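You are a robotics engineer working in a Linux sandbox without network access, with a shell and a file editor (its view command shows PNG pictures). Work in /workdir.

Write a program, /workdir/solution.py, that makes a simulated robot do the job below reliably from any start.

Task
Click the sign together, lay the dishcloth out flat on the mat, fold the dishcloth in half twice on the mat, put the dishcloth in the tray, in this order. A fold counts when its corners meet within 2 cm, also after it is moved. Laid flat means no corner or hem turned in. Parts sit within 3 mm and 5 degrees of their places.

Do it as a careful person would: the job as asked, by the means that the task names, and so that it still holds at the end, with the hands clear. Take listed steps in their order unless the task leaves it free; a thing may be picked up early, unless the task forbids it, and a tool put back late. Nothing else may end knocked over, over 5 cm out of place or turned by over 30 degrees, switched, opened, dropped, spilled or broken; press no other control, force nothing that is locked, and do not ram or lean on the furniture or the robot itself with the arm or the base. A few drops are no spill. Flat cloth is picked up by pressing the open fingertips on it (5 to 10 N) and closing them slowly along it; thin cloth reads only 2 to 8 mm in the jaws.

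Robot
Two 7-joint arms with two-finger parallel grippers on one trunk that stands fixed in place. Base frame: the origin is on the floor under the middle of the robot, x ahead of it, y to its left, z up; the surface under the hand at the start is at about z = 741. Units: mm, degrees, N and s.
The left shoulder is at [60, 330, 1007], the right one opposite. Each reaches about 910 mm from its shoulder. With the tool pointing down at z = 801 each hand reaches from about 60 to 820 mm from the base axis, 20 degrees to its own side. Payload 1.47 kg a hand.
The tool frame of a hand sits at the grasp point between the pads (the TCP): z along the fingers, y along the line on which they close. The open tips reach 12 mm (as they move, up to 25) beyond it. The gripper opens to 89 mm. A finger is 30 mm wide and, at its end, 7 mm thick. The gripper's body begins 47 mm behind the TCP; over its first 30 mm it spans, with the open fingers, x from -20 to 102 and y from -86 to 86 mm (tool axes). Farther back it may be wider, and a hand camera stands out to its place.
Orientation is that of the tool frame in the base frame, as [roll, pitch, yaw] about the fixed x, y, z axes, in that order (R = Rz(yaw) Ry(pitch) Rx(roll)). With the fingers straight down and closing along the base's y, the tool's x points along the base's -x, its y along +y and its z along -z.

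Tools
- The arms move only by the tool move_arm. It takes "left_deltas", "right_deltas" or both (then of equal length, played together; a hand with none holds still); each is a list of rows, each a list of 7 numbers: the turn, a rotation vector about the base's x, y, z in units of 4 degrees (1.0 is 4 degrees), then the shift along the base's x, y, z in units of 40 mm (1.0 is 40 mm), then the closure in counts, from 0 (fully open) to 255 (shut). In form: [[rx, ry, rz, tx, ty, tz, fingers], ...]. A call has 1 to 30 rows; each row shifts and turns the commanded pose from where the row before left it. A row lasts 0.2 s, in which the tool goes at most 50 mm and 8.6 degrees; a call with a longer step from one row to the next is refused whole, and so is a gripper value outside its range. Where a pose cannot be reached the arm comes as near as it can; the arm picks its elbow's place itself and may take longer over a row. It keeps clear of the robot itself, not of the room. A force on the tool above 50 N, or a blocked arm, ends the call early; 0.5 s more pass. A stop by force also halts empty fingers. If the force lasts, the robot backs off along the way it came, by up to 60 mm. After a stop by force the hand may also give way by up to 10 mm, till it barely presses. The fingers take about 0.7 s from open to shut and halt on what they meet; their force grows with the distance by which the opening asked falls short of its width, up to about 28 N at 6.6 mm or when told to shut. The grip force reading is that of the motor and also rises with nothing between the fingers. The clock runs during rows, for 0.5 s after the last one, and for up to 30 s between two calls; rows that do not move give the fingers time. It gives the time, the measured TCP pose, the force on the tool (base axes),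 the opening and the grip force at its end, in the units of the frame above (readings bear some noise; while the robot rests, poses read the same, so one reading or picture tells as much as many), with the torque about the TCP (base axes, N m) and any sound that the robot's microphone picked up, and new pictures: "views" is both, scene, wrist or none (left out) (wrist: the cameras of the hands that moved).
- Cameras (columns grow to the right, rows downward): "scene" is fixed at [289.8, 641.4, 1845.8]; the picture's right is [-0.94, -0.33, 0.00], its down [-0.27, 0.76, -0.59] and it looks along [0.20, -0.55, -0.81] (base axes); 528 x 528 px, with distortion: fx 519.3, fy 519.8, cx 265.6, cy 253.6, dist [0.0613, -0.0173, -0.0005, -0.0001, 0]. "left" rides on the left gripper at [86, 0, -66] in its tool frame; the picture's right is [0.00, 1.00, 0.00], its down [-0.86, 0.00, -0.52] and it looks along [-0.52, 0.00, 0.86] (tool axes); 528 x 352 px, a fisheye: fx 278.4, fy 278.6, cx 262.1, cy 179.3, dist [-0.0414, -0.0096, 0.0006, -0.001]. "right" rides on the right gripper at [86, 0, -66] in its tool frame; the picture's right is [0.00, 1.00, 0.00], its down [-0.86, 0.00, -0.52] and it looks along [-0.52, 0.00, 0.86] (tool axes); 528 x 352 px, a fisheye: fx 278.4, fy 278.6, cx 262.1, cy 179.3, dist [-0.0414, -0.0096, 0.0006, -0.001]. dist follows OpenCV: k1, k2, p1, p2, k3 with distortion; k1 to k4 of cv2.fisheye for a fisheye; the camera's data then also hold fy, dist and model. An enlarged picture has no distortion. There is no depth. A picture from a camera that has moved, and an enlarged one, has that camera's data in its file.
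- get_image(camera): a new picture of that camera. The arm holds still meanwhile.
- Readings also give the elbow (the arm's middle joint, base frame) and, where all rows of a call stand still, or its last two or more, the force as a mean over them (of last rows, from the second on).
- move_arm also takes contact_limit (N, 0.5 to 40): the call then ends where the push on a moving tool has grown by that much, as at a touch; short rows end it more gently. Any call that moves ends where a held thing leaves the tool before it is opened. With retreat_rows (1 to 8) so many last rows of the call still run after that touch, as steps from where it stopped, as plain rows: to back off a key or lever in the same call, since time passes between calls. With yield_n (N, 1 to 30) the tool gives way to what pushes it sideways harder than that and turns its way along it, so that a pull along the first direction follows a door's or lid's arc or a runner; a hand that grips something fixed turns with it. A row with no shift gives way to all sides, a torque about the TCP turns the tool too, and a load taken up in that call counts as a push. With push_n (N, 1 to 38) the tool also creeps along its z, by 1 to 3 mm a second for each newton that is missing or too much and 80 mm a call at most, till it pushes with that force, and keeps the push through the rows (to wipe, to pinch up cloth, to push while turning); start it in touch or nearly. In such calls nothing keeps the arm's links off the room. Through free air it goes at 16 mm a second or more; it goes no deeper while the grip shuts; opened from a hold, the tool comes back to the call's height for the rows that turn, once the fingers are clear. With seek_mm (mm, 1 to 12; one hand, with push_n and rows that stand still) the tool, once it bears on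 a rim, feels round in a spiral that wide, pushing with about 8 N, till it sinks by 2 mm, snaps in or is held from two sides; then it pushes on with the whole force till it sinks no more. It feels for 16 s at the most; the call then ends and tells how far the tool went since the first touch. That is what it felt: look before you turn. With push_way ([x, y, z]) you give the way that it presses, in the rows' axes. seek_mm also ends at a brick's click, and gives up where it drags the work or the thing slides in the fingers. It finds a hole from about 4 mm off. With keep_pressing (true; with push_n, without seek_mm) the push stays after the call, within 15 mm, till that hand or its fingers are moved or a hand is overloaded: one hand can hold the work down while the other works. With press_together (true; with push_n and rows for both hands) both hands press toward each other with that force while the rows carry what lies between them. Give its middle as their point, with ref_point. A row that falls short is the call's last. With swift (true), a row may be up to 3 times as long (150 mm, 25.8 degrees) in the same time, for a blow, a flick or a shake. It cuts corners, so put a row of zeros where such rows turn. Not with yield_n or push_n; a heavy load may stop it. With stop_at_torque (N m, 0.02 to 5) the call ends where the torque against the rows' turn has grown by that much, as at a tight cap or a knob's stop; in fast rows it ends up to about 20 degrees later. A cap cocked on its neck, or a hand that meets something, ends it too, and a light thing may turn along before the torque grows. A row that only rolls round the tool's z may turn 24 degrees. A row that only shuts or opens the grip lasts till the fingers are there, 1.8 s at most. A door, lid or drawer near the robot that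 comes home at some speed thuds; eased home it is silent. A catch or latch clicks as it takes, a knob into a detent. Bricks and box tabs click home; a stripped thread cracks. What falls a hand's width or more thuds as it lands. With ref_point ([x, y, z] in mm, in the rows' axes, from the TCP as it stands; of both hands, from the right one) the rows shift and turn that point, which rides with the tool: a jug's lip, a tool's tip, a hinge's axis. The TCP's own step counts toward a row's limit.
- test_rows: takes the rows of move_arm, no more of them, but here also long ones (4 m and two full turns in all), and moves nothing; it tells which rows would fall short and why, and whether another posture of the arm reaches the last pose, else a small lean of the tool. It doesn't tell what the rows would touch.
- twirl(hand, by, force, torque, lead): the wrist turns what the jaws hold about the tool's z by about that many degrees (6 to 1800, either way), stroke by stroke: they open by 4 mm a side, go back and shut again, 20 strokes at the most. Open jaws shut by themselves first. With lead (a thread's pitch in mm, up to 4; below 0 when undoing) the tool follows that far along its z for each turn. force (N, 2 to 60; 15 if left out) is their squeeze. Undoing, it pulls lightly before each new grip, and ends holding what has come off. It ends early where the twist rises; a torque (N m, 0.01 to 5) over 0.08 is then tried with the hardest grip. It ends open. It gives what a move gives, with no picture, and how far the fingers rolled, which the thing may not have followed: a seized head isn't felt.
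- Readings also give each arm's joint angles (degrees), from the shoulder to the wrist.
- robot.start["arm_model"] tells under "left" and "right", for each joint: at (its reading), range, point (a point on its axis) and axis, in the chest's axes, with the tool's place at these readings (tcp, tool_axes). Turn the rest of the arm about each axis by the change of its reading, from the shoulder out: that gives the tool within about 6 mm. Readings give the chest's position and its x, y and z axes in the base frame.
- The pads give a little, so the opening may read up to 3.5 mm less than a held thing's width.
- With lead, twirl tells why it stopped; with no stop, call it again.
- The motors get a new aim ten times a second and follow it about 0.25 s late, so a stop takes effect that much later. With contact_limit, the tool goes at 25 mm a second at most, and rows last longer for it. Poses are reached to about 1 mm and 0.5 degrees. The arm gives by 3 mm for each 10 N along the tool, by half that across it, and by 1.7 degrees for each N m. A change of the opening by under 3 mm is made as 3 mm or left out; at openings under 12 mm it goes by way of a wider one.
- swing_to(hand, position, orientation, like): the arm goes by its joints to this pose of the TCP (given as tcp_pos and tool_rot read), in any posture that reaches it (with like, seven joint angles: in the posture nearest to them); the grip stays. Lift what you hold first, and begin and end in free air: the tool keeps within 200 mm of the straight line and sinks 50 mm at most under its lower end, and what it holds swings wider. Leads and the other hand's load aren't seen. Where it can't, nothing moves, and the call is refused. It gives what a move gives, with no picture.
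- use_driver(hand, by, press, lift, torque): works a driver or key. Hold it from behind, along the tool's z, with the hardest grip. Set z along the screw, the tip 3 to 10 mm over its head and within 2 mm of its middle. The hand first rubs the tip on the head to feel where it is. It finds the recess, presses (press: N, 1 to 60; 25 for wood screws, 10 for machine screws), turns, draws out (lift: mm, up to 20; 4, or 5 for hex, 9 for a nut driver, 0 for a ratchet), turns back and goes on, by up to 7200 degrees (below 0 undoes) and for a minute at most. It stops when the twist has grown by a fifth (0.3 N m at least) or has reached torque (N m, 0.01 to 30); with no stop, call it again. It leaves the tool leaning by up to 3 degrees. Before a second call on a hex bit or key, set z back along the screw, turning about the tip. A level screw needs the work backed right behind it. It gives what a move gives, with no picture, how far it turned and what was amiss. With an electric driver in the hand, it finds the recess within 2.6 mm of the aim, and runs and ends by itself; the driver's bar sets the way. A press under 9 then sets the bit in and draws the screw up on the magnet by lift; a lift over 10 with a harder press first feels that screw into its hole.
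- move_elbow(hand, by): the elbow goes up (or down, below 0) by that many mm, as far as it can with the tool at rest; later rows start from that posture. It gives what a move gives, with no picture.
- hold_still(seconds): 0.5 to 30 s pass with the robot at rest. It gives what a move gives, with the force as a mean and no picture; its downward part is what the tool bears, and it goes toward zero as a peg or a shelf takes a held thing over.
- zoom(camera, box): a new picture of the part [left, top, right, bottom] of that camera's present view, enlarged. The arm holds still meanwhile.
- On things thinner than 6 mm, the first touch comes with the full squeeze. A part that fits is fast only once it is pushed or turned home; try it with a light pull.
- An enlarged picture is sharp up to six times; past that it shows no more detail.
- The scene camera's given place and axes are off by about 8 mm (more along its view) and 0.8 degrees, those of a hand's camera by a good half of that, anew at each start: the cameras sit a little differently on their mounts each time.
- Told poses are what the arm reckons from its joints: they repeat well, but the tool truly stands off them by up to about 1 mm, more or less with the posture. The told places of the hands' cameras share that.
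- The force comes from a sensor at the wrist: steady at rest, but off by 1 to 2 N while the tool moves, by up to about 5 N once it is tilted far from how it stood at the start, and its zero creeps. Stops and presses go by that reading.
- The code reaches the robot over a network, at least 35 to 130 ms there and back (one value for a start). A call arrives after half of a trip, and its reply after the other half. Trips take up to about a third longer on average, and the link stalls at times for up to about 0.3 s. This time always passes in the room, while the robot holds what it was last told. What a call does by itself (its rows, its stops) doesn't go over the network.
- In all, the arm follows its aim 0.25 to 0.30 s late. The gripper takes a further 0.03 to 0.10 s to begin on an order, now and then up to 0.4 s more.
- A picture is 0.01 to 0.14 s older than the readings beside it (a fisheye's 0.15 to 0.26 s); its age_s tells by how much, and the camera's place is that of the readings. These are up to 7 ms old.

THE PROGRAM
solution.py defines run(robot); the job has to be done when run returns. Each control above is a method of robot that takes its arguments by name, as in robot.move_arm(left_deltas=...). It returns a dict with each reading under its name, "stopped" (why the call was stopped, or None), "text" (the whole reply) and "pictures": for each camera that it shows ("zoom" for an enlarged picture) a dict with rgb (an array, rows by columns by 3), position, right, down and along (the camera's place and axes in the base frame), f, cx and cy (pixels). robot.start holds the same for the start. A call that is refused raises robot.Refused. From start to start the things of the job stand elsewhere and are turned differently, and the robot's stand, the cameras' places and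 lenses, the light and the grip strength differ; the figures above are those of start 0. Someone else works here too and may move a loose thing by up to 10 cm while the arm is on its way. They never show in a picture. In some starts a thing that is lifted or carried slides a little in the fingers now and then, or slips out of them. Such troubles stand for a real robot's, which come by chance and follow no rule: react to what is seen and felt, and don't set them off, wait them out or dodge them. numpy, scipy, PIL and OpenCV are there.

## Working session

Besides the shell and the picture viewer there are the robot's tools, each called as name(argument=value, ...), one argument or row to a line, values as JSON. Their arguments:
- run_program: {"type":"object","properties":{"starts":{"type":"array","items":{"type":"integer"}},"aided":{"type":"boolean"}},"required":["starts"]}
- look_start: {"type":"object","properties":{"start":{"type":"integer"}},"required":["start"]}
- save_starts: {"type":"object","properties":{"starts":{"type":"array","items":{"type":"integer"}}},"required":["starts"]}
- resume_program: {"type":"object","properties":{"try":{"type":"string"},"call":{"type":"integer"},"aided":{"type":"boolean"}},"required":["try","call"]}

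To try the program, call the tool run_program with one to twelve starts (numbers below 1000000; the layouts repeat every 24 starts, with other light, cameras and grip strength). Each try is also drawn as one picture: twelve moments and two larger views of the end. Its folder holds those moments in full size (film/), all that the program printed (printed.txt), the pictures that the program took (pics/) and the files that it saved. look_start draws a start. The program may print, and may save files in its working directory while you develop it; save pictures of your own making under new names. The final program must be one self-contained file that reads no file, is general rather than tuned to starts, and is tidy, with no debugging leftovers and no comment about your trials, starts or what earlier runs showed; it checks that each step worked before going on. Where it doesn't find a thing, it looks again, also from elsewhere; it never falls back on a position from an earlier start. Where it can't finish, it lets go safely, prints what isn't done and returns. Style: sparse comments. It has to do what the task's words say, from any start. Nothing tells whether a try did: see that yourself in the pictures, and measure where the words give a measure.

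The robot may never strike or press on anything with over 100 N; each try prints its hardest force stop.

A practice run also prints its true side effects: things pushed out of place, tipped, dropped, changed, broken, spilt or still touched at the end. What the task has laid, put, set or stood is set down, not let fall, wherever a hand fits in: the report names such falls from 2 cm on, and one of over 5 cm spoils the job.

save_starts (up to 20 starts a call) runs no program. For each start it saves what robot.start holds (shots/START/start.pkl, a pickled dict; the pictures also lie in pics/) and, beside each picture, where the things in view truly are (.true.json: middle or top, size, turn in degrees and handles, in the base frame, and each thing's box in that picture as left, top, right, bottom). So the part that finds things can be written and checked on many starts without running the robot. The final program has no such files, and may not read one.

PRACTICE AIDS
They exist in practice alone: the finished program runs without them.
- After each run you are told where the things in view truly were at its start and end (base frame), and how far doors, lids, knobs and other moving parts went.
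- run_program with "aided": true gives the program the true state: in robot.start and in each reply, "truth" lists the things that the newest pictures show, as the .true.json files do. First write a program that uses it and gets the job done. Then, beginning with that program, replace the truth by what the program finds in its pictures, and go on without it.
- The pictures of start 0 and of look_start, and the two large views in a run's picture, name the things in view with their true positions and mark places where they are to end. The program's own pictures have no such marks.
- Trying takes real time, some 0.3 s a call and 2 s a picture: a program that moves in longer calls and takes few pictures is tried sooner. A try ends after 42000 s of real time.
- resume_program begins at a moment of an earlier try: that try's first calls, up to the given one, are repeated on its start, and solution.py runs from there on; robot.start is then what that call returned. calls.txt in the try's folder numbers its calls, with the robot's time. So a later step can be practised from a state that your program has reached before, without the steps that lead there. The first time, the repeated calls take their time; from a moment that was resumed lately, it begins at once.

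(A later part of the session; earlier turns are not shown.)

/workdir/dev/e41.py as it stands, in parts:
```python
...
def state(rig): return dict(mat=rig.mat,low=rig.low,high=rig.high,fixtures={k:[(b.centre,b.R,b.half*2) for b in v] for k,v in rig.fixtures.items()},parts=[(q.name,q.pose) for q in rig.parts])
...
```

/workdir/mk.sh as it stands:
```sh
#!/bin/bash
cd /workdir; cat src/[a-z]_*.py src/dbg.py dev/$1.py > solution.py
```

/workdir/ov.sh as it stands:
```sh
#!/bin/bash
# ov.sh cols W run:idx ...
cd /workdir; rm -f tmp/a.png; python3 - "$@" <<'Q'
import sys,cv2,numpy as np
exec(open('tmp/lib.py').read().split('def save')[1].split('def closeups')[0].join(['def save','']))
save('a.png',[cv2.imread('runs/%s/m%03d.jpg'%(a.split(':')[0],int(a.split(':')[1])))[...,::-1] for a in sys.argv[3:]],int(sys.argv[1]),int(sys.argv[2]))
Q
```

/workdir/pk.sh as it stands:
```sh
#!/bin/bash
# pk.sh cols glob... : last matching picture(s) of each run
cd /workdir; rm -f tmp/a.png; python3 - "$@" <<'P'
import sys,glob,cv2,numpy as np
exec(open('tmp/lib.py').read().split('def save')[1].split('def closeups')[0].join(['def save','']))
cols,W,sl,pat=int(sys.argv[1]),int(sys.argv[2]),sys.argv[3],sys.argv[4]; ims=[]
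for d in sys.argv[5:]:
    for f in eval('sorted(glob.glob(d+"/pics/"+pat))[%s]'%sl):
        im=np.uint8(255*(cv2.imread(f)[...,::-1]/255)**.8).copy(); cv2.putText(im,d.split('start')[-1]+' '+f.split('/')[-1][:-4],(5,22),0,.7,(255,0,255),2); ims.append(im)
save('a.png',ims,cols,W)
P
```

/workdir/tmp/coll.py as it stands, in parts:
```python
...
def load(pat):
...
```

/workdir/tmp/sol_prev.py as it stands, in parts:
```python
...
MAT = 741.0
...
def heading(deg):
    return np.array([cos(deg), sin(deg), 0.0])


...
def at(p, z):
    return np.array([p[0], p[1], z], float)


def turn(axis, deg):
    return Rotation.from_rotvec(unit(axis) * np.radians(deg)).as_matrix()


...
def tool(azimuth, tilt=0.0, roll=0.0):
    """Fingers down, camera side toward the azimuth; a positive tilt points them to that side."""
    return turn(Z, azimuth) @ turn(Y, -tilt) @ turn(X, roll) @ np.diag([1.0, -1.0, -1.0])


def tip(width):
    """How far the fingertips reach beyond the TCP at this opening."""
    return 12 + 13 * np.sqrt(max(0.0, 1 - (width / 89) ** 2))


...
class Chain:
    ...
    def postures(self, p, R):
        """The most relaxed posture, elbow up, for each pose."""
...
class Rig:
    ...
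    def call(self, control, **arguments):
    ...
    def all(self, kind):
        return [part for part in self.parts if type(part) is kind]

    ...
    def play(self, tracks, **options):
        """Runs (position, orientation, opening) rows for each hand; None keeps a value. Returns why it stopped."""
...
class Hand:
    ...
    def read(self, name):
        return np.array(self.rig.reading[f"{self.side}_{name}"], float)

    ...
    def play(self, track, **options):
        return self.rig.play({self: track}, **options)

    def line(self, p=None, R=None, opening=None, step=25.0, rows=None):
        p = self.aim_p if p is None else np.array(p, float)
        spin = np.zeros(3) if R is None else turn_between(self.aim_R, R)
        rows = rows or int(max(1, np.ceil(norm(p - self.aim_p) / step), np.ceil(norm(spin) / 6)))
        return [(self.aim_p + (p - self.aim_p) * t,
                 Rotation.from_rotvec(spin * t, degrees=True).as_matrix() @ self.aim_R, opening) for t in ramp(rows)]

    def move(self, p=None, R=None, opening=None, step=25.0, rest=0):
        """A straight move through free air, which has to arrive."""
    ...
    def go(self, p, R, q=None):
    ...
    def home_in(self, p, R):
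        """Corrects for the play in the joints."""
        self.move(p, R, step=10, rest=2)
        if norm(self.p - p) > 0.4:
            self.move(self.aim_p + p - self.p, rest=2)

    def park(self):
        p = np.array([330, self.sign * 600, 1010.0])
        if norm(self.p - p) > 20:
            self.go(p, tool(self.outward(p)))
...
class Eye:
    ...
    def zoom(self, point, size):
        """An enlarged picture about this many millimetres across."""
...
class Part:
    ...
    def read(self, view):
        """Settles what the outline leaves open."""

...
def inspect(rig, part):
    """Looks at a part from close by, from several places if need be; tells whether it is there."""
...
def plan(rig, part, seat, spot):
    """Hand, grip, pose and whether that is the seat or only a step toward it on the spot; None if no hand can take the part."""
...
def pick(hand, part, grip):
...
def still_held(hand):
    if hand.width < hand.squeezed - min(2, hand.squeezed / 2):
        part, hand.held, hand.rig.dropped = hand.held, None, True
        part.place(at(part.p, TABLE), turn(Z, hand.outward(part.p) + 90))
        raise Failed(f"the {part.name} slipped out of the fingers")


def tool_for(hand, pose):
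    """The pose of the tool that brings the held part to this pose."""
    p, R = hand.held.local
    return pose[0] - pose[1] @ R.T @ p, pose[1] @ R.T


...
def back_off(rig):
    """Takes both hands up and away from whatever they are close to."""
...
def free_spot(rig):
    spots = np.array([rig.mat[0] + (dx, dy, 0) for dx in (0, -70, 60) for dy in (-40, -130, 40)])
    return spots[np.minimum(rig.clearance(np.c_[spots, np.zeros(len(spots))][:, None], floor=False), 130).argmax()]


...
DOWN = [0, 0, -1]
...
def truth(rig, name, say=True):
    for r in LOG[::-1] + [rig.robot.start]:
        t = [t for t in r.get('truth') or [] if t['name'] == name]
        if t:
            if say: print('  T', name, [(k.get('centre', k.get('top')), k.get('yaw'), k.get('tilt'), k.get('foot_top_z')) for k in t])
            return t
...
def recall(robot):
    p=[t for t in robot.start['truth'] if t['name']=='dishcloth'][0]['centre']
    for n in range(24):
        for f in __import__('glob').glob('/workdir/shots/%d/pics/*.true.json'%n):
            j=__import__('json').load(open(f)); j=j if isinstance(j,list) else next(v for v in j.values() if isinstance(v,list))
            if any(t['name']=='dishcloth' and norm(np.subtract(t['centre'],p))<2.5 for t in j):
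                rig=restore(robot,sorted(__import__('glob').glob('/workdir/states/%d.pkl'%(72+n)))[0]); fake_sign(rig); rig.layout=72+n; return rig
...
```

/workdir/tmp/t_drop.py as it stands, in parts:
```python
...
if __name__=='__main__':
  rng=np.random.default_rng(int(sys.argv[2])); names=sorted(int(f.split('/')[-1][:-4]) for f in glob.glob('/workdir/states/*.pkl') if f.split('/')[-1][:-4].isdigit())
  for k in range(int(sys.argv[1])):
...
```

View /workdir/tmp/a.png

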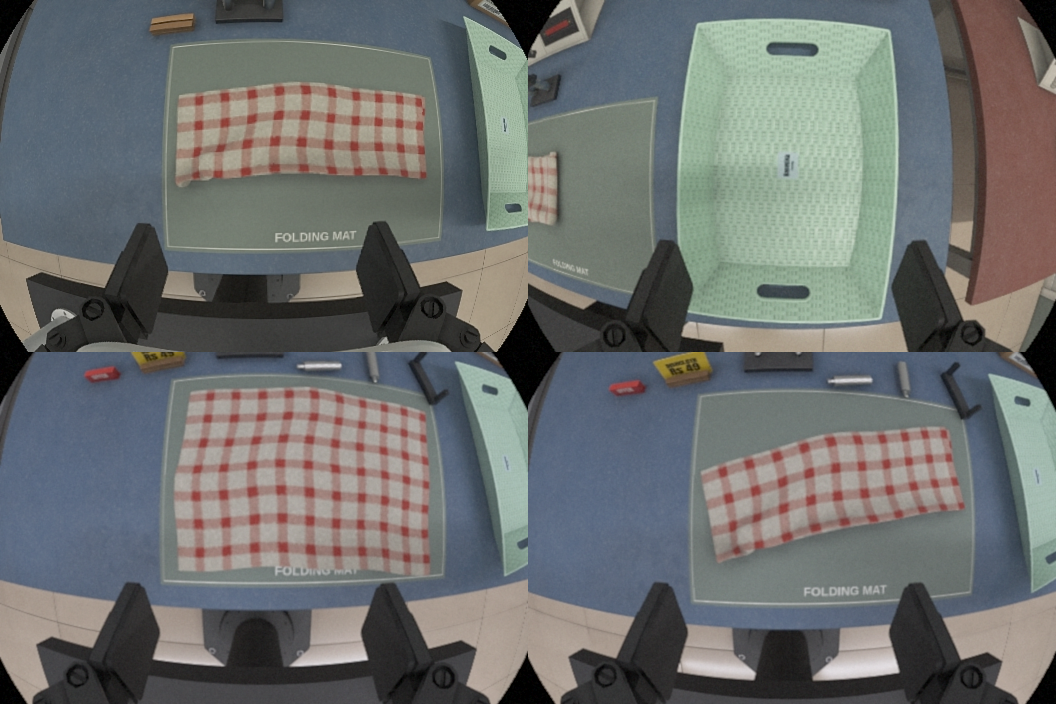

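```bash
cd /workdir
cat dev/e71.py; grep -E "card|CARD|pinch" runs/133_start72/log.txt | tail -30 | cut -c1-200; cat tmp/lib.py | head -70
```

```text
_click=click_in; DROPPED=set()
def click_in(hand,foot,host,seat):
    part=hand.held; rig=hand.rig
    if part.name in ('post','frame','clip') and part.name not in DROPPED:
        DROPPED.add(part.name); rng=np.random.default_rng(int(abs(foot.p[0]*1000+len(DROPPED))))
        p,R=tool_for(hand,compose(host.pose,seat)); hand.other.park()
        off=np.array([rng.uniform(10,55),rng.choice((-1,1))*rng.uniform(20,90),50]) if part.name=='post' else np.array([rng.uniform(-80,20),rng.choice((-1,1))*rng.uniform(70,140),40])
        R=turn(Z,rng.uniform(-25,25))@turn(Y,-12)@R
        with contextlib.suppress(Failed): hand.go(p+Z*60,R); hand.move(p+off+Z*10)
        hand.grip(60); hand.play([(None,None,None)]*4); hand.move(hand.aim_p+Z*30); hand.grip(0)
        rig.call('get_image',camera='scene'); dbg('TESTDROP',part.name,[(t['centre'],t['yaw'],t['tilt']) for t in truth(rig,{'post':'sign post','frame':'card frame','clip':'header clip'}[part.name],False)],fmt(foot.p))
        still_held(hand)
    _click(hand,foot,host,seat)
def card_test(rig):
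    card=rig.all(Card)[0]; spot=free_spot(rig)
    hand,grip,pose,final=plan(rig,card,(spot+Z*60,turn(Z,90)),spot); pick(hand,card,grip)
    p,R=tool_for(hand,pose); hand.go(p,R); hand.move(p-Z*35,turn(Y,-30)@R); hand.grip(60); hand.play([(None,None,None)]*5); hand.move(hand.aim_p+Z*60); hand.held=None; rig.parts.remove(card)
    for push,tilt,roll in ((3,0,0),(8,0,0),(15,0,0),(25,0,0),(8,20,0),(8,0,1),(15,0,-1)):
        hand.park(); rig.call('get_image',camera='scene'); t=truth(rig,'offer card',False)[0]; print('card',t['centre'],t['yaw'],t['tilt'])
        c=at(t['centre'],MAT); ways=[]
        for spin in (0,180):
            R=tool(t['yaw']+spin,tilt,roll); ways.append((hand.chain.postures(c-R[:,2]*tip(76),R)[1][0],R))
        R=min(ways,key=lambda w:w[0])[1]; p=c-R[:,2]*tip(76)+Z*15*sin(tilt)
        hand.grip(76); hand.go(p+Z*50,R); hand.move(p+Z*4,step=10,rest=2)
        if roll==0 and tilt==0: bear_on([hand],push)
        else: hand.play([(None,None,None)]*8,push_n=push,push_way=DOWN)
        hand.play([(None,None,w) for w in (72,68,64,60,56,52,48,48,48,48)],push_n=push,push_way=DOWN); w0=hand.width
        hand.eye.zoom(c,140)
        hand.play(hand.line(hand.aim_p+Z*25,step=4)+[(None,None,None)]*3); hand.eye.zoom(c,140); t=truth(rig,'offer card',False)[0]
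        print('push',push,tilt,roll,'w',w0,hand.width,t['centre'],t['tilt'])
        hand.play(hand.line(hand.aim_p-Z*18,step=4)); hand.grip(85); hand.move(hand.aim_p+Z*60)
def run(robot):
    rig=Rig(robot); survey(rig)
    try:
        if abs(rig.mat[0][0]-490)<10 and abs(rig.mat[0][1]+100)<10 and rig.all(Card)[0].p[1]<165: return card_test(rig)
        build_sign(rig); print('SIGN OK',len(LOG))
    except (Failed,Hopeless) as why: print('STOPPED',why,len(LOG))
    withdraw(rig)
#87 near cloth card 54.0 False
#87  rec m6 card True [0.86 0.86 0.86] [691. 148. 778.]
#109   meas m28 card sup 0.98 [693.  148.7 778. ] d [1.8 0.4 0. ] [ 0.1 -2.7  0.7]
import glob,pickle
exec(''.join(open(f).read() for f in sorted(glob.glob('/workdir/src/[a-z]_*.py')))+open('/workdir/src/dbg.py').read())
class Fake:
    def __init__(s,n): s.start=pickle.load(open(f'/workdir/shots/{n}/start.pkl','rb'))
def survey(n):
    d=glob.glob(f'/workdir/runs/04[45]_start{n+24}/out.pkl')[0]; o=pickle.load(open(d,'rb'))
    T={}
    for t in o.pop('truth'): T.setdefault(t['name'],[]).append(t)
    return {k:View(*v) for k,v in o.items()},T
def save(name,ims,cols,W=1600):
    ims=[np.clip(i,0,255).astype(np.uint8) for i in ims]; ims=[cv2.cvtColor(i,cv2.COLOR_GRAY2RGB) if i.ndim==2 else i for i in ims]
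    h=max(i.shape[0] for i in ims); w=max(i.shape[1] for i in ims); out=np.zeros((h*((len(ims)+cols-1)//cols),w*cols,3),np.uint8)
    for k,i in enumerate(ims): out[h*(k//cols):,w*(k%cols):][:i.shape[0],:i.shape[1]]=i
    if out.shape[1]>W: out=cv2.resize(out,(W,out.shape[0]*W//out.shape[1]),interpolation=cv2.INTER_AREA)
    cv2.imwrite('/workdir/tmp/'+name,out[...,::-1])
def closeups(n):
    o=pickle.load(open(f'/workdir/runs/046_start{n}/out.pkl','rb')); return {k:View(*v) for k,v in o.items()}
def overlay(v,pieces,hidden=None,g=.6,sp=1.5):
    im=(255*(v.rgb/255)**g).astype(np.uint8).copy()
    pts,nr=outline(v,pieces,hidden or [],sp)
    for u in v.project(pts): cv2.circle(im,tuple((u*8).round().astype(int).tolist()),9,(255,255,0),-1,shift=3)
    return im
def dark(v): return -np.log(cv2.GaussianBlur(v.rgb[...,2],(0,0),.8)+12)
import json
def picview(f,mount,width=89):
    j=json.load(open(f[:-3]+'json')); pic={k:(np.array(v) if not isinstance(v,str) else v) for k,v in j.items()}; pic['rgb']=cv2.imread(f)[...,::-1]
    A=np.array([j[k] for k in ('right','down','along')]); R=A.T@np.array([[0,1,0],[-cos(31.1),0,-sin(31.1)],[-sin(31.1),0,cos(31.1)]])
    return View(pic,pic['position']-R@[86,0,-66],R,width,np.array(mount))
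def unpack(t):
    pic=dict(t[0]); pic['rgb']=cv2.imdecode(pic['rgb'],1); return View(pic,*t[1:])
KINDS={'foot':Foot,'post':Post,'frame':Frame,'card':Card,'clip':Clip}
def dataset(pat='runs/06[01]_start*/data.pkl'):
    for f in sorted(glob.glob(pat)):
        o=pickle.load(open(f,'rb')); rig=Rig(Fake(0)); st=o['state']; rig.mat,rig.low,rig.high=st['mat'],st['low'],st['high']
        rig.fixtures={k:[Box(*b) for b in v] for k,v in st['fixtures'].items()}
        rig.parts=[KINDS[n](*pose) for n,pose in st['parts'] if n!='post']+[true_part(t) for t in o['truth'].get('sign post',[])]
        yield int(f.split('start')[1].split('/')[0]),rig,o
```

```bash
cd /workdir; cat > dev/e73.py <<'E'
def run(robot):
    rig=recall(robot); del rig.fixtures['sign']
    card=rig.all(Card)[0]; spot=free_spot(rig); inspect(rig,card)
    hand,grip,pose,final=plan(rig,card,(spot+Z*60,turn(Z,90)),spot); pick(hand,card,grip)
    p,R=tool_for(hand,pose); hand.go(p,R); hand.move(p-Z*35,turn(Y,-30)@R); hand.grip(60); hand.play([(None,None,None)]*5); hand.move(hand.aim_p+Z*60); hand.held=None; rig.parts.remove(card)
    trials={72:((8,20,0),(8,28,0),(15,20,0),(4,20,0),(8,12,0),(8,20,80),(8,28,80)),
            76:((4,28,0),(8,20,0),(15,28,0),(8,28,81),(4,20,81),(8,8,0),(8,-20,0)),
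            82:((8,28,0),(8,28,0),(2,28,0),(8,33,0),(8,15,0),(25,20,0),(8,-40,0))}[rig.layout]
    def where():
        t=truth(rig,'offer card',False)[0]; return t
    for push,tilt,shut in trials:
      try:
        hand.park(); rig.call('get_image',camera='scene'); t=where()
        c=at(t['centre'],MAT); ways=[]
        for spin in (90,-90):
            R=tool(t['yaw']+spin,-tilt); p=c+heading(t['yaw']+spin)*23*np.sign(tilt)-R[:,2]*tip(88)-R[:,0]*15*np.sign(tilt)
            ways.append((hand.chain.postures(p,R)[1][0],p,R))
        _,p,R=min(ways,key=lambda w:w[0])
        hand.grip(89); hand.go(p+Z*50,R); hand.home_in(p+Z*7,R)
        hand.play([(None,None,None)]*8,push_n=push,push_way=DOWN); z0=hand.p[2]-p[2]
        hand.play([(None,None,max(w,shut)) for w in (85,81,77,73,0,0,0,0)],push_n=push,push_way=DOWN); w0=hand.width; z1=hand.p[2]-p[2]
        hand.eye.zoom(c,160)
        hand.play(hand.line(hand.aim_p+Z*25,step=4)+[(None,None,None)]*3); hand.eye.zoom(c,160); t1=where(); w1=hand.width; t2=t1
        low=hand.aim_p
        if w1>70:
            axis=R[:,1]; sgn=max((1,-1),key=lambda s:(turn(axis,s*60)@R)[2,0]*np.sign(tilt))
            hand.move(low+Z*60); hand.play(hand.line(low+Z*90,turn(axis,sgn*60)@R)+[(None,None,None)]*3); hand.eye.zoom(hand.p,160); t2=where()
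            hand.play(hand.line(low+Z*60,R))
        print('push',push,'tilt',tilt,'shut',shut,'| from',t['centre'],t['yaw'],'z %.1f %.1f'%(z0,z1),'w',w0,w1,hand.width,'lift',t1['centre'],t1['tilt'],'turned',t2['centre'],t2['tilt'])
        hand.play(hand.line(low-Z*20,step=6)); hand.grip(89); hand.move(hand.aim_p+Z*60)
      except Failed as why: print('failed',why); hand.grip(89); back_off(rig)
E
./mk.sh e73; ls states
```

```text
72.pkl
73.pkl
74.pkl
75.pkl
76.pkl
77.pkl
78.pkl
79.pkl
80.pkl
81.pkl
82.pkl
83.pkl
85.pkl
86.pkl
87.pkl
89.pkl
90.pkl
91.pkl
94.pkl
95.pkl
```

run_program(
  starts=[72,76,82],
  aided=true,
)

```text
start 72: the program crashed; ended at 32 s after 22 calls; force stops 0; side effects: none; picture: runs/140_start72/film.png
truly, at the start (base frame, mm): card frame middle [678.0, -317.0, 769.0], turned -164.0 degrees; offer card middle [693.0, 149.0, 778.0], turned -87.0 degrees; header clip middle [689.0, 272.0, 755.0], turned 82.0 degrees; sign post middle [685.0, -209.0, 749.0], turned 176.0 degrees; sign post middle [670.0, -111.0, 749.0], turned 98.0 degrees; dishcloth middle [458.0, 253.0, 739.0], its own corners [[316.0, 462.0, 741.0], [273.0, 199.0, 674.0], [592.0, 52.0, 742.0], [691.0, 315.0, 741.0]], 100% lying open; mat top [490.0, -100.0, 741.0], turned -90.0 degrees; show tray top [545.0, -543.0, 744.0], turned -80.0 degrees
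truly, at the end (base frame, mm): card frame middle [678.0, -317.0, 769.0], turned -164.0 degrees; offer card middle [693.0, 149.0, 778.0], turned -87.0 degrees; header clip middle [689.0, 272.0, 755.0], turned 82.0 degrees; sign post middle [685.0, -209.0, 749.0], turned 176.0 degrees; sign post middle [670.0, -111.0, 749.0], turned 98.0 degrees; dishcloth middle [458.0, 253.0, 739.0], its own corners [[316.0, 462.0, 741.0], [273.0, 199.0, 674.0], [592.0, 52.0, 742.0], [691.0, 315.0, 741.0]], 100% lying open; mat top [490.0, -100.0, 741.0], turned -90.0 degrees; show tray top [545.0, -543.0, 744.0], turned -80.0 degrees; sign foot middle [715.0, 0.0, 752.0], turned -90.0 degrees; leaflet middle [909.0, 17.0, 873.0], turned -90.0 degrees; card block middle [691.0, 149.0, 750.0], turned -87.0 degrees
Traceback (most recent call last):
  File "solution.py", line 2259, in run
    hand,grip,pose,final=plan(rig,card,(spot+Z*60,turn(Z,90)),spot); pick(hand,card,grip)
                                                                     ~~~~^^^^^^^^^^^^^^^^
  File "solution.py", line 1291, in pick
    raise Failed(f"the {part.name} has been moved")
<run_path>.Failed: the card has been moved

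start 76: the program crashed; ended at 27 s after 18 calls; force stops 0; side effects: none; picture: runs/140_start76/film.png
truly, at the start (base frame, mm): card frame middle [619.0, -209.0, 769.0], turned 18.0 degrees; offer card middle [644.0, 78.0, 778.0], turned -92.0 degrees; header clip middle [706.0, 148.0, 755.0], turned 96.0 degrees; sign post middle [659.0, -328.0, 749.0], turned 115.0 degrees; sign post middle [742.0, -320.0, 749.0], turned -153.0 degrees; dishcloth middle [402.0, 270.0, 739.0], its own corners [[249.0, 472.0, 741.0], [223.0, 204.0, 671.0], [547.0, 77.0, 742.0], [631.0, 345.0, 741.0]], 100% lying open; mat top [440.0, -150.0, 741.0], turned -90.0 degrees; show tray top [490.0, -585.0, 744.0], turned -92.0 degrees
truly, at the end (base frame, mm): card frame middle [619.0, -209.0, 769.0], turned 18.0 degrees; offer card middle [640.0, 78.0, 778.0], turned -92.0 degrees; header clip middle [706.0, 148.0, 755.0], turned 96.0 degrees; sign post middle [659.0, -328.0, 749.0], turned 115.0 degrees; sign post middle [742.0, -320.0, 749.0], turned -153.0 degrees; dishcloth middle [402.0, 270.0, 739.0], its own corners [[249.0, 472.0, 741.0], [223.0, 204.0, 671.0], [547.0, 77.0, 742.0], [631.0, 345.0, 741.0]], 100% lying open; mat top [440.0, -150.0, 741.0], turned -90.0 degrees; show tray top [490.0, -585.0, 744.0], turned -92.0 degrees; card block middle [642.0, 78.0, 750.0], turned -92.0 degrees; sign foot middle [665.0, -50.0, 752.0], turned -90.0 degrees; leaflet middle [859.0, 28.0, 873.0], turned -92.0 degrees; tray middle [490.0, -585.0, 771.0], turned -92.0 degrees
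Traceback (most recent call last):
  File "solution.py", line 2259, in run
    hand,grip,pose,final=plan(rig,card,(spot+Z*60,turn(Z,90)),spot); pick(hand,card,grip)
                                                                     ~~~~^^^^^^^^^^^^^^^^
  File "solution.py", line 1306, in pick
    hand.move(hand.aim_p + Z * (HOVER - 18), step=12)
    ~~~~~~~~~^^^^^^^^^^^^^^^^^^^^^^^^^^^^^^^^^^^^^^^^
  File "solution.py", line 323, in move
    raise Failed(f"the {self.side} hand did not arrive: {stopped or 'out of reach'}")
<run_path>.Failed: the left hand did not arrive: stopped in row 3 (left hand): the held thing left the tool; the commanded pose is now the measured one

start 82: the program crashed; ended at 27 s after 17 calls; force stops 0; side effects: none; picture: runs/140_start82/film.png
truly, at the start (base frame, mm): card frame middle [700.0, -240.0, 768.0], turned -79.0 degrees; offer card middle [743.0, 162.0, 778.0], turned -100.0 degrees; header clip middle [721.0, 269.0, 755.0], turned -3.0 degrees; sign post middle [676.0, -98.0, 750.0], turned -20.0 degrees; sign post middle [767.0, -70.0, 749.0], turned 109.0 degrees; dishcloth middle [461.0, 312.0, 740.0], its own corners [[267.0, 431.0, 698.0], [274.0, 153.0, 736.0], [673.0, 198.0, 741.0], [637.0, 477.0, 741.0]], 100% lying open; mat top [490.0, -50.0, 741.0], turned -90.0 degrees; show tray top [592.0, -472.0, 744.0], turned -91.0 degrees; sign foot middle [715.0, 50.0, 752.0], turned -90.0 degrees
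truly, at the end (base frame, mm): card frame middle [700.0, -240.0, 768.0], turned -79.0 degrees; offer card middle [744.0, 164.0, 778.0], turned -99.0 degrees; header clip middle [721.0, 269.0, 755.0], turned -3.0 degrees; sign post middle [676.0, -98.0, 750.0], turned -20.0 degrees; sign post middle [767.0, -70.0, 749.0], turned 109.0 degrees; dishcloth middle [461.0, 312.0, 740.0], its own corners [[267.0, 431.0, 698.0], [274.0, 153.0, 736.0], [673.0, 198.0, 741.0], [637.0, 477.0, 741.0]], 100% lying open; mat top [490.0, -50.0, 741.0], turned -90.0 degrees; show tray top [592.0, -472.0, 744.0], turned -91.0 degrees; card block middle [741.0, 163.0, 750.0], turned -99.0 degrees; sign foot middle [715.0, 50.0, 752.0], turned -90.0 degrees; leaflet middle [909.0, 50.0, 873.0], turned -90.0 degrees; tray middle [592.0, -472.0, 771.0], turned -91.0 degrees
Traceback (most recent call last):
  File "solution.py", line 2259, in run
    hand,grip,pose,final=plan(rig,card,(spot+Z*60,turn(Z,90)),spot); pick(hand,card,grip)
                                                                     ~~~~^^^^^^^^^^^^^^^^
  File "solution.py", line 1306, in pick
    hand.move(hand.aim_p + Z * (HOVER - 18), step=12)
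    ~~~~~~~~~^^^^^^^^^^^^^^^^^^^^^^^^^^^^^^^^^^^^^^^^
  File "solution.py", line 323, in move
    raise Failed(f"the {self.side} hand did not arrive: {stopped or 'out of reach'}")
<run_path>.Failed: the left hand did not arrive: stopped in row 3 (left hand): the held thing left the tool; the commanded pose is now the measured one
```

```bash
cd /workdir; for s in 72 76 82; do cat runs/140_start$s/log.txt | cut -c1-160; done; ls -la states/72.pkl; python - <<'E'
import pickle,glob,numpy as np
for f in ['states/72.pkl','states/76.pkl','states/82.pkl']+glob.glob('runs/13[2-4]_start*/state.pkl')[:0]+sorted(glob.glob('runs/*_start82/state.pkl'))[:3]:
    s=pickle.load(open(f,'rb')); print(f,np.round(s['mounts'],2).tolist(),[n for n,_ in s['parts']])
E
./ov.sh 3 1200 140_start72:3 140_start76:3 140_start82:3
```

```text
#7  rec m3 card False [0.2  0.25 0.19] [715.   1. 861.]
#11  rec m6 card False [0.48 0.3  0.41] [715.   1. 861.]
#15  rec m9 card False [0.31 0.26 0.2 ] [715.   1. 861.]
#22   meas m9 card sup 0.21 [715.1   1.1 861.5] d [0. 0. 0.] [0. 0. 0.]
#22 FAILED the card has been moved < pick run <module> _run_code _run_module_as_main
#7 near cloth card 93.0 False
#7  rec m3 card True [0.98 0.98 0.98] [644.  77. 778.]
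#13   meas m3 card sup 0.98 [643.   77.8 777.8] d [-0.9  0.4 -0. ] [0.1 2.2 0.2]
#18 FAILED the left hand did not arrive: stopped in row 3 (left hand): the held thing left the tool; the commanded pose is now the measured one < move pick run 
#6 near cloth card 84.0 False
#6  rec m3 card True [0.98 0.98 0.98] [744. 163. 778.]
#12   meas m3 card sup 0.96 [743.2 163.  777.9] d [-1.1  0.3 -0. ] [0.5 2.8 0.3]
#17 FAILED the left hand did not arrive: stopped in row 3 (left hand): the held thing left the tool; the commanded pose is now the measured one < move pick run 
-rw-r--r-- 1 agent agent 2647 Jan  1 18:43 states/72.pkl
states/72.pkl [[-4.48, 1.08, 4.5, -0.05, 0.17, 0.31], [-5.83, -3.06, 7.97, -0.16, 0.45, -0.16]] ['foot', 'post', 'post', 'frame', 'card', 'clip']
states/76.pkl [[-5.23, 4.38, -0.56, 0.16, 0.06, 0.13], [4.46, 0.8, -3.95, 0.24, 0.4, 0.81]] ['foot', 'card', 'clip', 'frame', 'post', 'post']
states/82.pkl [[-1.65, -0.31, 3.15, 0.02, -0.27, 0.06], [-0.12, 1.16, 0.78, 0.22, 0.23, -0.24]] ['foot', 'card', 'clip', 'frame', 'post', 'post']
runs/101_start82/state.pkl [[-1.92, 0.07, 2.94, 0.12, -0.2, 0.04], [-0.79, -0.18, 0.52, -0.17, 0.39, -0.07]] ['foot', 'clip', 'post', 'post', 'frame']
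runs/107_start82/state.pkl [[-1.65, -0.31, 3.15, 0.02, -0.27, 0.06], [-0.12, 1.16, 0.78, 0.22, 0.23, -0.24]] ['foot', 'card', 'clip', 'frame', 'post', 'post']
runs/111_start82/state.pkl [[-1.65, -0.31, 3.15, 0.02, -0.27, 0.06], [-0.12, 1.16, 0.78, 0.22, 0.23, -0.24]] ['foot', 'card', 'clip', 'frame', 'post', 'post']
```

View /workdir/tmp/a.png

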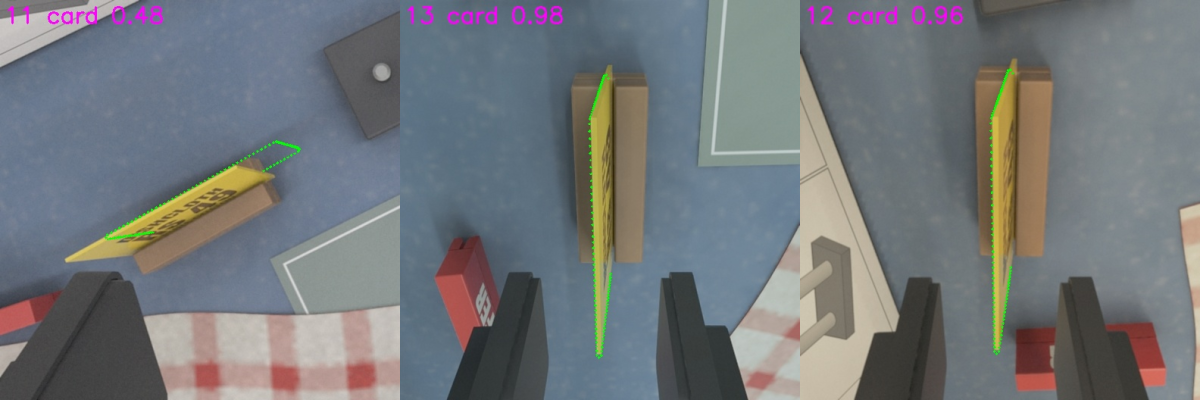

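```bash
cd /workdir; python - <<'E'
import pickle,glob,numpy as np
print([f[7:9] for f in sorted(glob.glob('states/*.pkl')) if any(n=='card' and p[0][2]<770 for n,p in pickle.load(open(f,'rb'))['parts'])])
s=open('dev/e73.py').read()
s=s.replace("""    card=rig.all(Card)[0]; spot=free_spot(rig); inspect(rig,card)
    hand,grip,pose,final=plan(rig,card,(spot+Z*60,turn(Z,90)),spot); pick(hand,card,grip)
    p,R=tool_for(hand,pose); hand.go(p,R); hand.move(p-Z*35,turn(Y,-30)@R); hand.grip(60); hand.play([(None,None,None)]*5); hand.move(hand.aim_p+Z*60); hand.held=None; rig.parts.remove(card)
""","""    card=rig.all(Card)[0]; spot=free_spot(rig); hand=rig.left
    for _ in range(3):
        try:
            if not inspect(rig,card): break
            hand,grip,pose,final=plan(rig,card,(spot+Z*60,turn(Z,90)),spot); pick(hand,card,grip)
            p,R=tool_for(hand,pose); hand.go(p,R); hand.move(p-Z*35,turn(Y,-30)@R); hand.grip(60); hand.play([(None,None,None)]*5); hand.move(hand.aim_p+Z*60); break
        except Failed as why:
            print(why)
            with contextlib.suppress(Failed): still_held(hand)
            back_off(rig)
    hand.held=None; rig.parts.remove(card)
""").replace("trials={72:","trials={77:")
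open('dev/e73.py','w').write(s)
E
./mk.sh e73
```

```text
['73', '75', '76', '77', '78', '79', '81', '82', '83']
```

run_program(
  starts=[77,76,82],
  aided=true,
)

```text
start 77: the program ran to its end; ended at 289 s after 178 calls; force stops 0; side effects: none; picture: runs/141_start77/film.png
truly, at the start (base frame, mm): card frame middle [683.0, -55.0, 768.0], turned -178.0 degrees; offer card middle [697.0, 162.0, 778.0], turned -103.0 degrees; header clip middle [634.0, 251.0, 755.0], turned 95.0 degrees; sign post middle [738.0, -223.0, 749.0], turned 125.0 degrees; sign post middle [677.0, -166.0, 749.0], turned -86.0 degrees; dishcloth middle [400.0, 307.0, 739.0], its own corners [[221.0, 406.0, 675.0], [227.0, 132.0, 738.0], [622.0, 213.0, 741.0], [561.0, 488.0, 741.0]], 100% lying open; mat top [440.0, -50.0, 741.0], turned -90.0 degrees; show tray top [524.0, -487.0, 744.0], turned -81.0 degrees; sign foot middle [665.0, 50.0, 752.0], turned -90.0 degrees; card block middle [696.0, 162.0, 750.0], turned -103.0 degrees; tray middle [524.0, -487.0, 771.0], turned -81.0 degrees
truly, at the end (base frame, mm): card frame middle [683.0, -55.0, 768.0], turned -178.0 degrees; offer card middle [524.0, -82.0, 742.0], turned -38.0 degrees; header clip middle [634.0, 251.0, 755.0], turned 95.0 degrees; sign post middle [738.0, -223.0, 749.0], turned 125.0 degrees; sign post middle [677.0, -166.0, 749.0], turned -86.0 degrees; dishcloth middle [400.0, 307.0, 739.0], its own corners [[221.0, 406.0, 675.0], [227.0, 132.0, 738.0], [622.0, 213.0, 741.0], [561.0, 488.0, 741.0]], 100% lying open; mat top [440.0, -50.0, 741.0], turned -90.0 degrees; show tray top [524.0, -487.0, 744.0], turned -81.0 degrees; sign foot middle [665.0, 50.0, 752.0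], turned -90.0 degrees; card block middle [696.0, 162.0, 750.0], turned -103.0 degrees; tray middle [524.0, -487.0, 771.0], turned -81.0 degrees; leaflet middle [855.0, 56.0, 873.0], turned -92.0 degrees
push 8 tilt 20 shut 0 | from [438.0, -84.0, 742.0] -91.0 z -1.1 1.1 w 83.6 83.6 32.6 lift [435.0, -83.0, 761.0] 90 turned [462.0, -87.0, 852.0] 149
push 8 tilt 28 shut 0 | from [447.0, -75.0, 742.0] -28.0 z -1.2 1.2 w 83.6 83.6 83.6 lift [447.0, -73.0, 761.0] 90 turned [436.0, -99.0, 850.0] 30
push 15 tilt 20 shut 0 | from [449.0, -76.0, 742.0] -27.0 z -1.3 1.2 w 83.6 83.6 0.0 lift [449.0, -74.0, 758.0] 91 turned [446.0, -86.0, 742.0] 90
push 4 tilt 20 shut 0 | from [440.0, -84.0, 742.0] -40.0 z -1.1 3.0 w 76.8 0.0 0.0 lift [519.0, -78.0, 742.0] 90 turned [519.0, -78.0, 742.0] 90
push 8 tilt 12 shut 0 | from [519.0, -78.0, 742.0] -40.0 z -1.2 1.1 w 83.6 83.6 83.6 lift [519.0, -77.0, 760.0] 90 turned [508.0, -96.0, 856.0] 30
push 8 tilt 20 shut 80 | from [522.0, -80.0, 742.0] -39.0 z -1.1 1.2 w 83.6 83.6 83.6 lift [522.0, -78.0, 761.0] 90 turned [509.0, -99.0, 854.0] 30
push 8 tilt 28 shut 80 | from [523.0, -81.0, 742.0] -39.0 z -1.4 1.0 w 83.6 83.6 83.6 lift [524.0, -79.0, 761.0] 90 turned [508.0, -102.0, 852.0] 30

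start 76: the program ran to its end; ended at 299 s after 185 calls; force stops 0; side effects: none; picture: runs/141_start76/film.png
truly, at the start (base frame, mm): card frame middle [619.0, -209.0, 769.0], turned 18.0 degrees; offer card middle [644.0, 78.0, 778.0], turned -92.0 degrees; header clip middle [706.0, 148.0, 755.0], turned 96.0 degrees; sign post middle [659.0, -328.0, 749.0], turned 115.0 degrees; sign post middle [742.0, -320.0, 749.0], turned -153.0 degrees; dishcloth middle [402.0, 270.0, 739.0], its own corners [[249.0, 472.0, 741.0], [223.0, 204.0, 671.0], [547.0, 77.0, 742.0], [631.0, 345.0, 741.0]], 100% lying open; mat top [440.0, -150.0, 741.0], turned -90.0 degrees; show tray top [490.0, -585.0, 744.0], turned -92.0 degrees
truly, at the end (base frame, mm): card frame middle [619.0, -209.0, 769.0], turned 18.0 degrees; offer card middle [455.0, -212.0, 742.0], turned -94.0 degrees; header clip middle [706.0, 148.0, 755.0], turned 96.0 degrees; sign post middle [659.0, -328.0, 749.0], turned 115.0 degrees; sign post middle [742.0, -320.0, 749.0], turned -153.0 degrees; dishcloth middle [402.0, 270.0, 739.0], its own corners [[249.0, 472.0, 741.0], [223.0, 204.0, 671.0], [547.0, 77.0, 742.0], [631.0, 345.0, 741.0]], 100% lying open; mat top [440.0, -150.0, 741.0], turned -90.0 degrees; show tray top [490.0, -585.0, 744.0], turned -92.0 degrees; sign foot middle [665.0, -50.0, 752.0], turned -90.0 degrees; tray middle [490.0, -585.0, 771.0], turned -92.0 degrees; card block middle [642.0, 78.0, 750.0], turned -92.0 degrees
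push 4 tilt 28 shut 0 | from [452.0, -195.0, 742.0] -101.0 z -1.9 0.4 w 83.5 83.5 83.5 lift [452.0, -195.0, 764.0] 90 turned [434.0, -192.0, 846.0] 41
push 8 tilt 20 shut 0 | from [457.0, -197.0, 742.0] -101.0 z -1.8 0.7 w 83.5 83.5 0.0 lift [456.0, -198.0, 760.0] 90 turned [443.0, -197.0, 842.0] 51
push 15 tilt 28 shut 0 | from [445.0, -199.0, 742.0] -132.0 z -2.0 0.6 w 83.5 83.5 83.5 lift [444.0, -198.0, 754.0] 90 turned [432.0, -190.0, 844.0] 45
push 8 tilt 28 shut 81 | from [450.0, -206.0, 742.0] -131.0 z -1.8 0.3 w 83.5 80.5 80.5 lift [448.0, -204.0, 742.0] 90 turned [448.0, -204.0, 742.0] 90
push 4 tilt 20 shut 81 | from [449.0, -207.0, 742.0] -131.0 z -1.8 0.5 w 83.5 83.5 83.5 lift [448.0, -206.0, 764.0] 90 turned [438.0, -196.0, 837.0] 54
push 8 tilt 8 shut 0 | from [455.0, -214.0, 742.0] -130.0 z -2.0 0.5 w 83.2 83.5 0.0 lift [454.0, -213.0, 760.0] 90 turned [451.0, -212.0, 835.0] 70
push 8 tilt -20 shut 0 | from [462.0, -209.0, 742.0] -100.0 z -1.9 0.7 w 83.5 83.5 0.0 lift [462.0, -209.0, 760.0] 90 turned [453.0, -218.0, 742.0] 90

start 82: the program ran to its end; ended at 279 s after 169 calls; force stops 0; side effects: none; picture: runs/141_start82/film.png
truly, at the start (base frame, mm): card frame middle [700.0, -240.0, 768.0], turned -79.0 degrees; offer card middle [743.0, 162.0, 778.0], turned -100.0 degrees; header clip middle [721.0, 269.0, 755.0], turned -3.0 degrees; sign post middle [676.0, -98.0, 750.0], turned -20.0 degrees; sign post middle [767.0, -70.0, 749.0], turned 109.0 degrees; dishcloth middle [461.0, 312.0, 740.0], its own corners [[267.0, 431.0, 698.0], [274.0, 153.0, 736.0], [673.0, 198.0, 741.0], [637.0, 477.0, 741.0]], 100% lying open; mat top [490.0, -50.0, 741.0], turned -90.0 degrees; show tray top [592.0, -472.0,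 744.0], turned -91.0 degrees; sign foot middle [715.0, 50.0, 752.0], turned -90.0 degrees
truly, at the end (base frame, mm): card frame middle [700.0, -240.0, 768.0], turned -79.0 degrees; offer card middle [479.0, -112.0, 742.0], turned -118.0 degrees; header clip middle [721.0, 269.0, 755.0], turned -3.0 degrees; sign post middle [676.0, -98.0, 750.0], turned -20.0 degrees; sign post middle [767.0, -70.0, 749.0], turned 109.0 degrees; dishcloth middle [461.0, 312.0, 740.0], its own corners [[267.0, 431.0, 698.0], [274.0, 153.0, 736.0], [673.0, 198.0, 741.0], [637.0, 477.0, 741.0]], 100% lying open; mat top [490.0, -50.0, 741.0], turned -90.0 degrees; show tray top [592.0, -472.0, 744.0], turned -91.0 degrees; sign foot middle [715.0, 50.0, 752.0], turned -90.0 degrees; tray middle [592.0, -472.0, 771.0], turned -91.0 degrees; card block middle [741.0, 163.0, 750.0], turned -100.0 degrees
push 8 tilt 28 shut 0 | from [491.0, -93.0, 742.0] -99.0 z -1.6 0.7 w 83.7 83.7 0.0 lift [491.0, -93.0, 762.0] 90 turned [464.0, -97.0, 742.0] 90
failed the left hand did not arrive: stopped in row 1 (left hand): the held thing left the tool; the commanded pose is now the measured one
push 2 tilt 28 shut 0 | from [467.0, -93.0, 742.0] -116.0 z 2.2 10.6 w 0.0 0.0 0.0 lift [460.0, -122.0, 742.0] 90 turned [460.0, -122.0, 742.0] 90
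push 8 tilt 33 shut 0 | from [465.0, -119.0, 742.0] -112.0 z -1.7 0.5 w 83.7 83.7 83.7 lift [465.0, -119.0, 762.0] 90 turned [442.0, -111.0, 852.0] 30
push 8 tilt 15 shut 0 | from [465.0, -120.0, 742.0] -111.0 z -2.2 0.6 w 83.7 83.7 0.0 lift [463.0, -119.0, 760.0] 90 turned [471.0, -113.0, 742.0] 90
push 25 tilt 20 shut 0 | from [475.0, -108.0, 742.0] -117.0 z -2.1 0.5 w 83.1 83.7 83.7 lift [471.0, -105.0, 748.0] 88 turned [498.0, -122.0, 851.0] 148
push 8 tilt -40 shut 0 | from [477.0, -111.0, 742.0] -118.0 z -1.2 0.5 w 83.7 83.7 84.0 lift [477.0, -111.0, 762.0] 90 turned [455.0, -99.0, 850.0] 29
```

```bash
cd /workdir
./pk.sh 3 1200 "0:3" "*_zoom.png" runs/141_start77 runs/141_start76; ls runs/141_start77/pics | grep zoom.png | head -12 | tr '\n' ' '; ./pk.sh 3 1200 "2:5" "*_zoom.png" runs/141_start77 runs/141_start76
```

```text
007_zoom.png 014_zoom.png 041_zoom.png 045_zoom.png 051_zoom.png 070_zoom.png 074_zoom.png 080_zoom.png 098_zoom.png 102_zoom.png 107_zoom.png 125_zoom.png 
```

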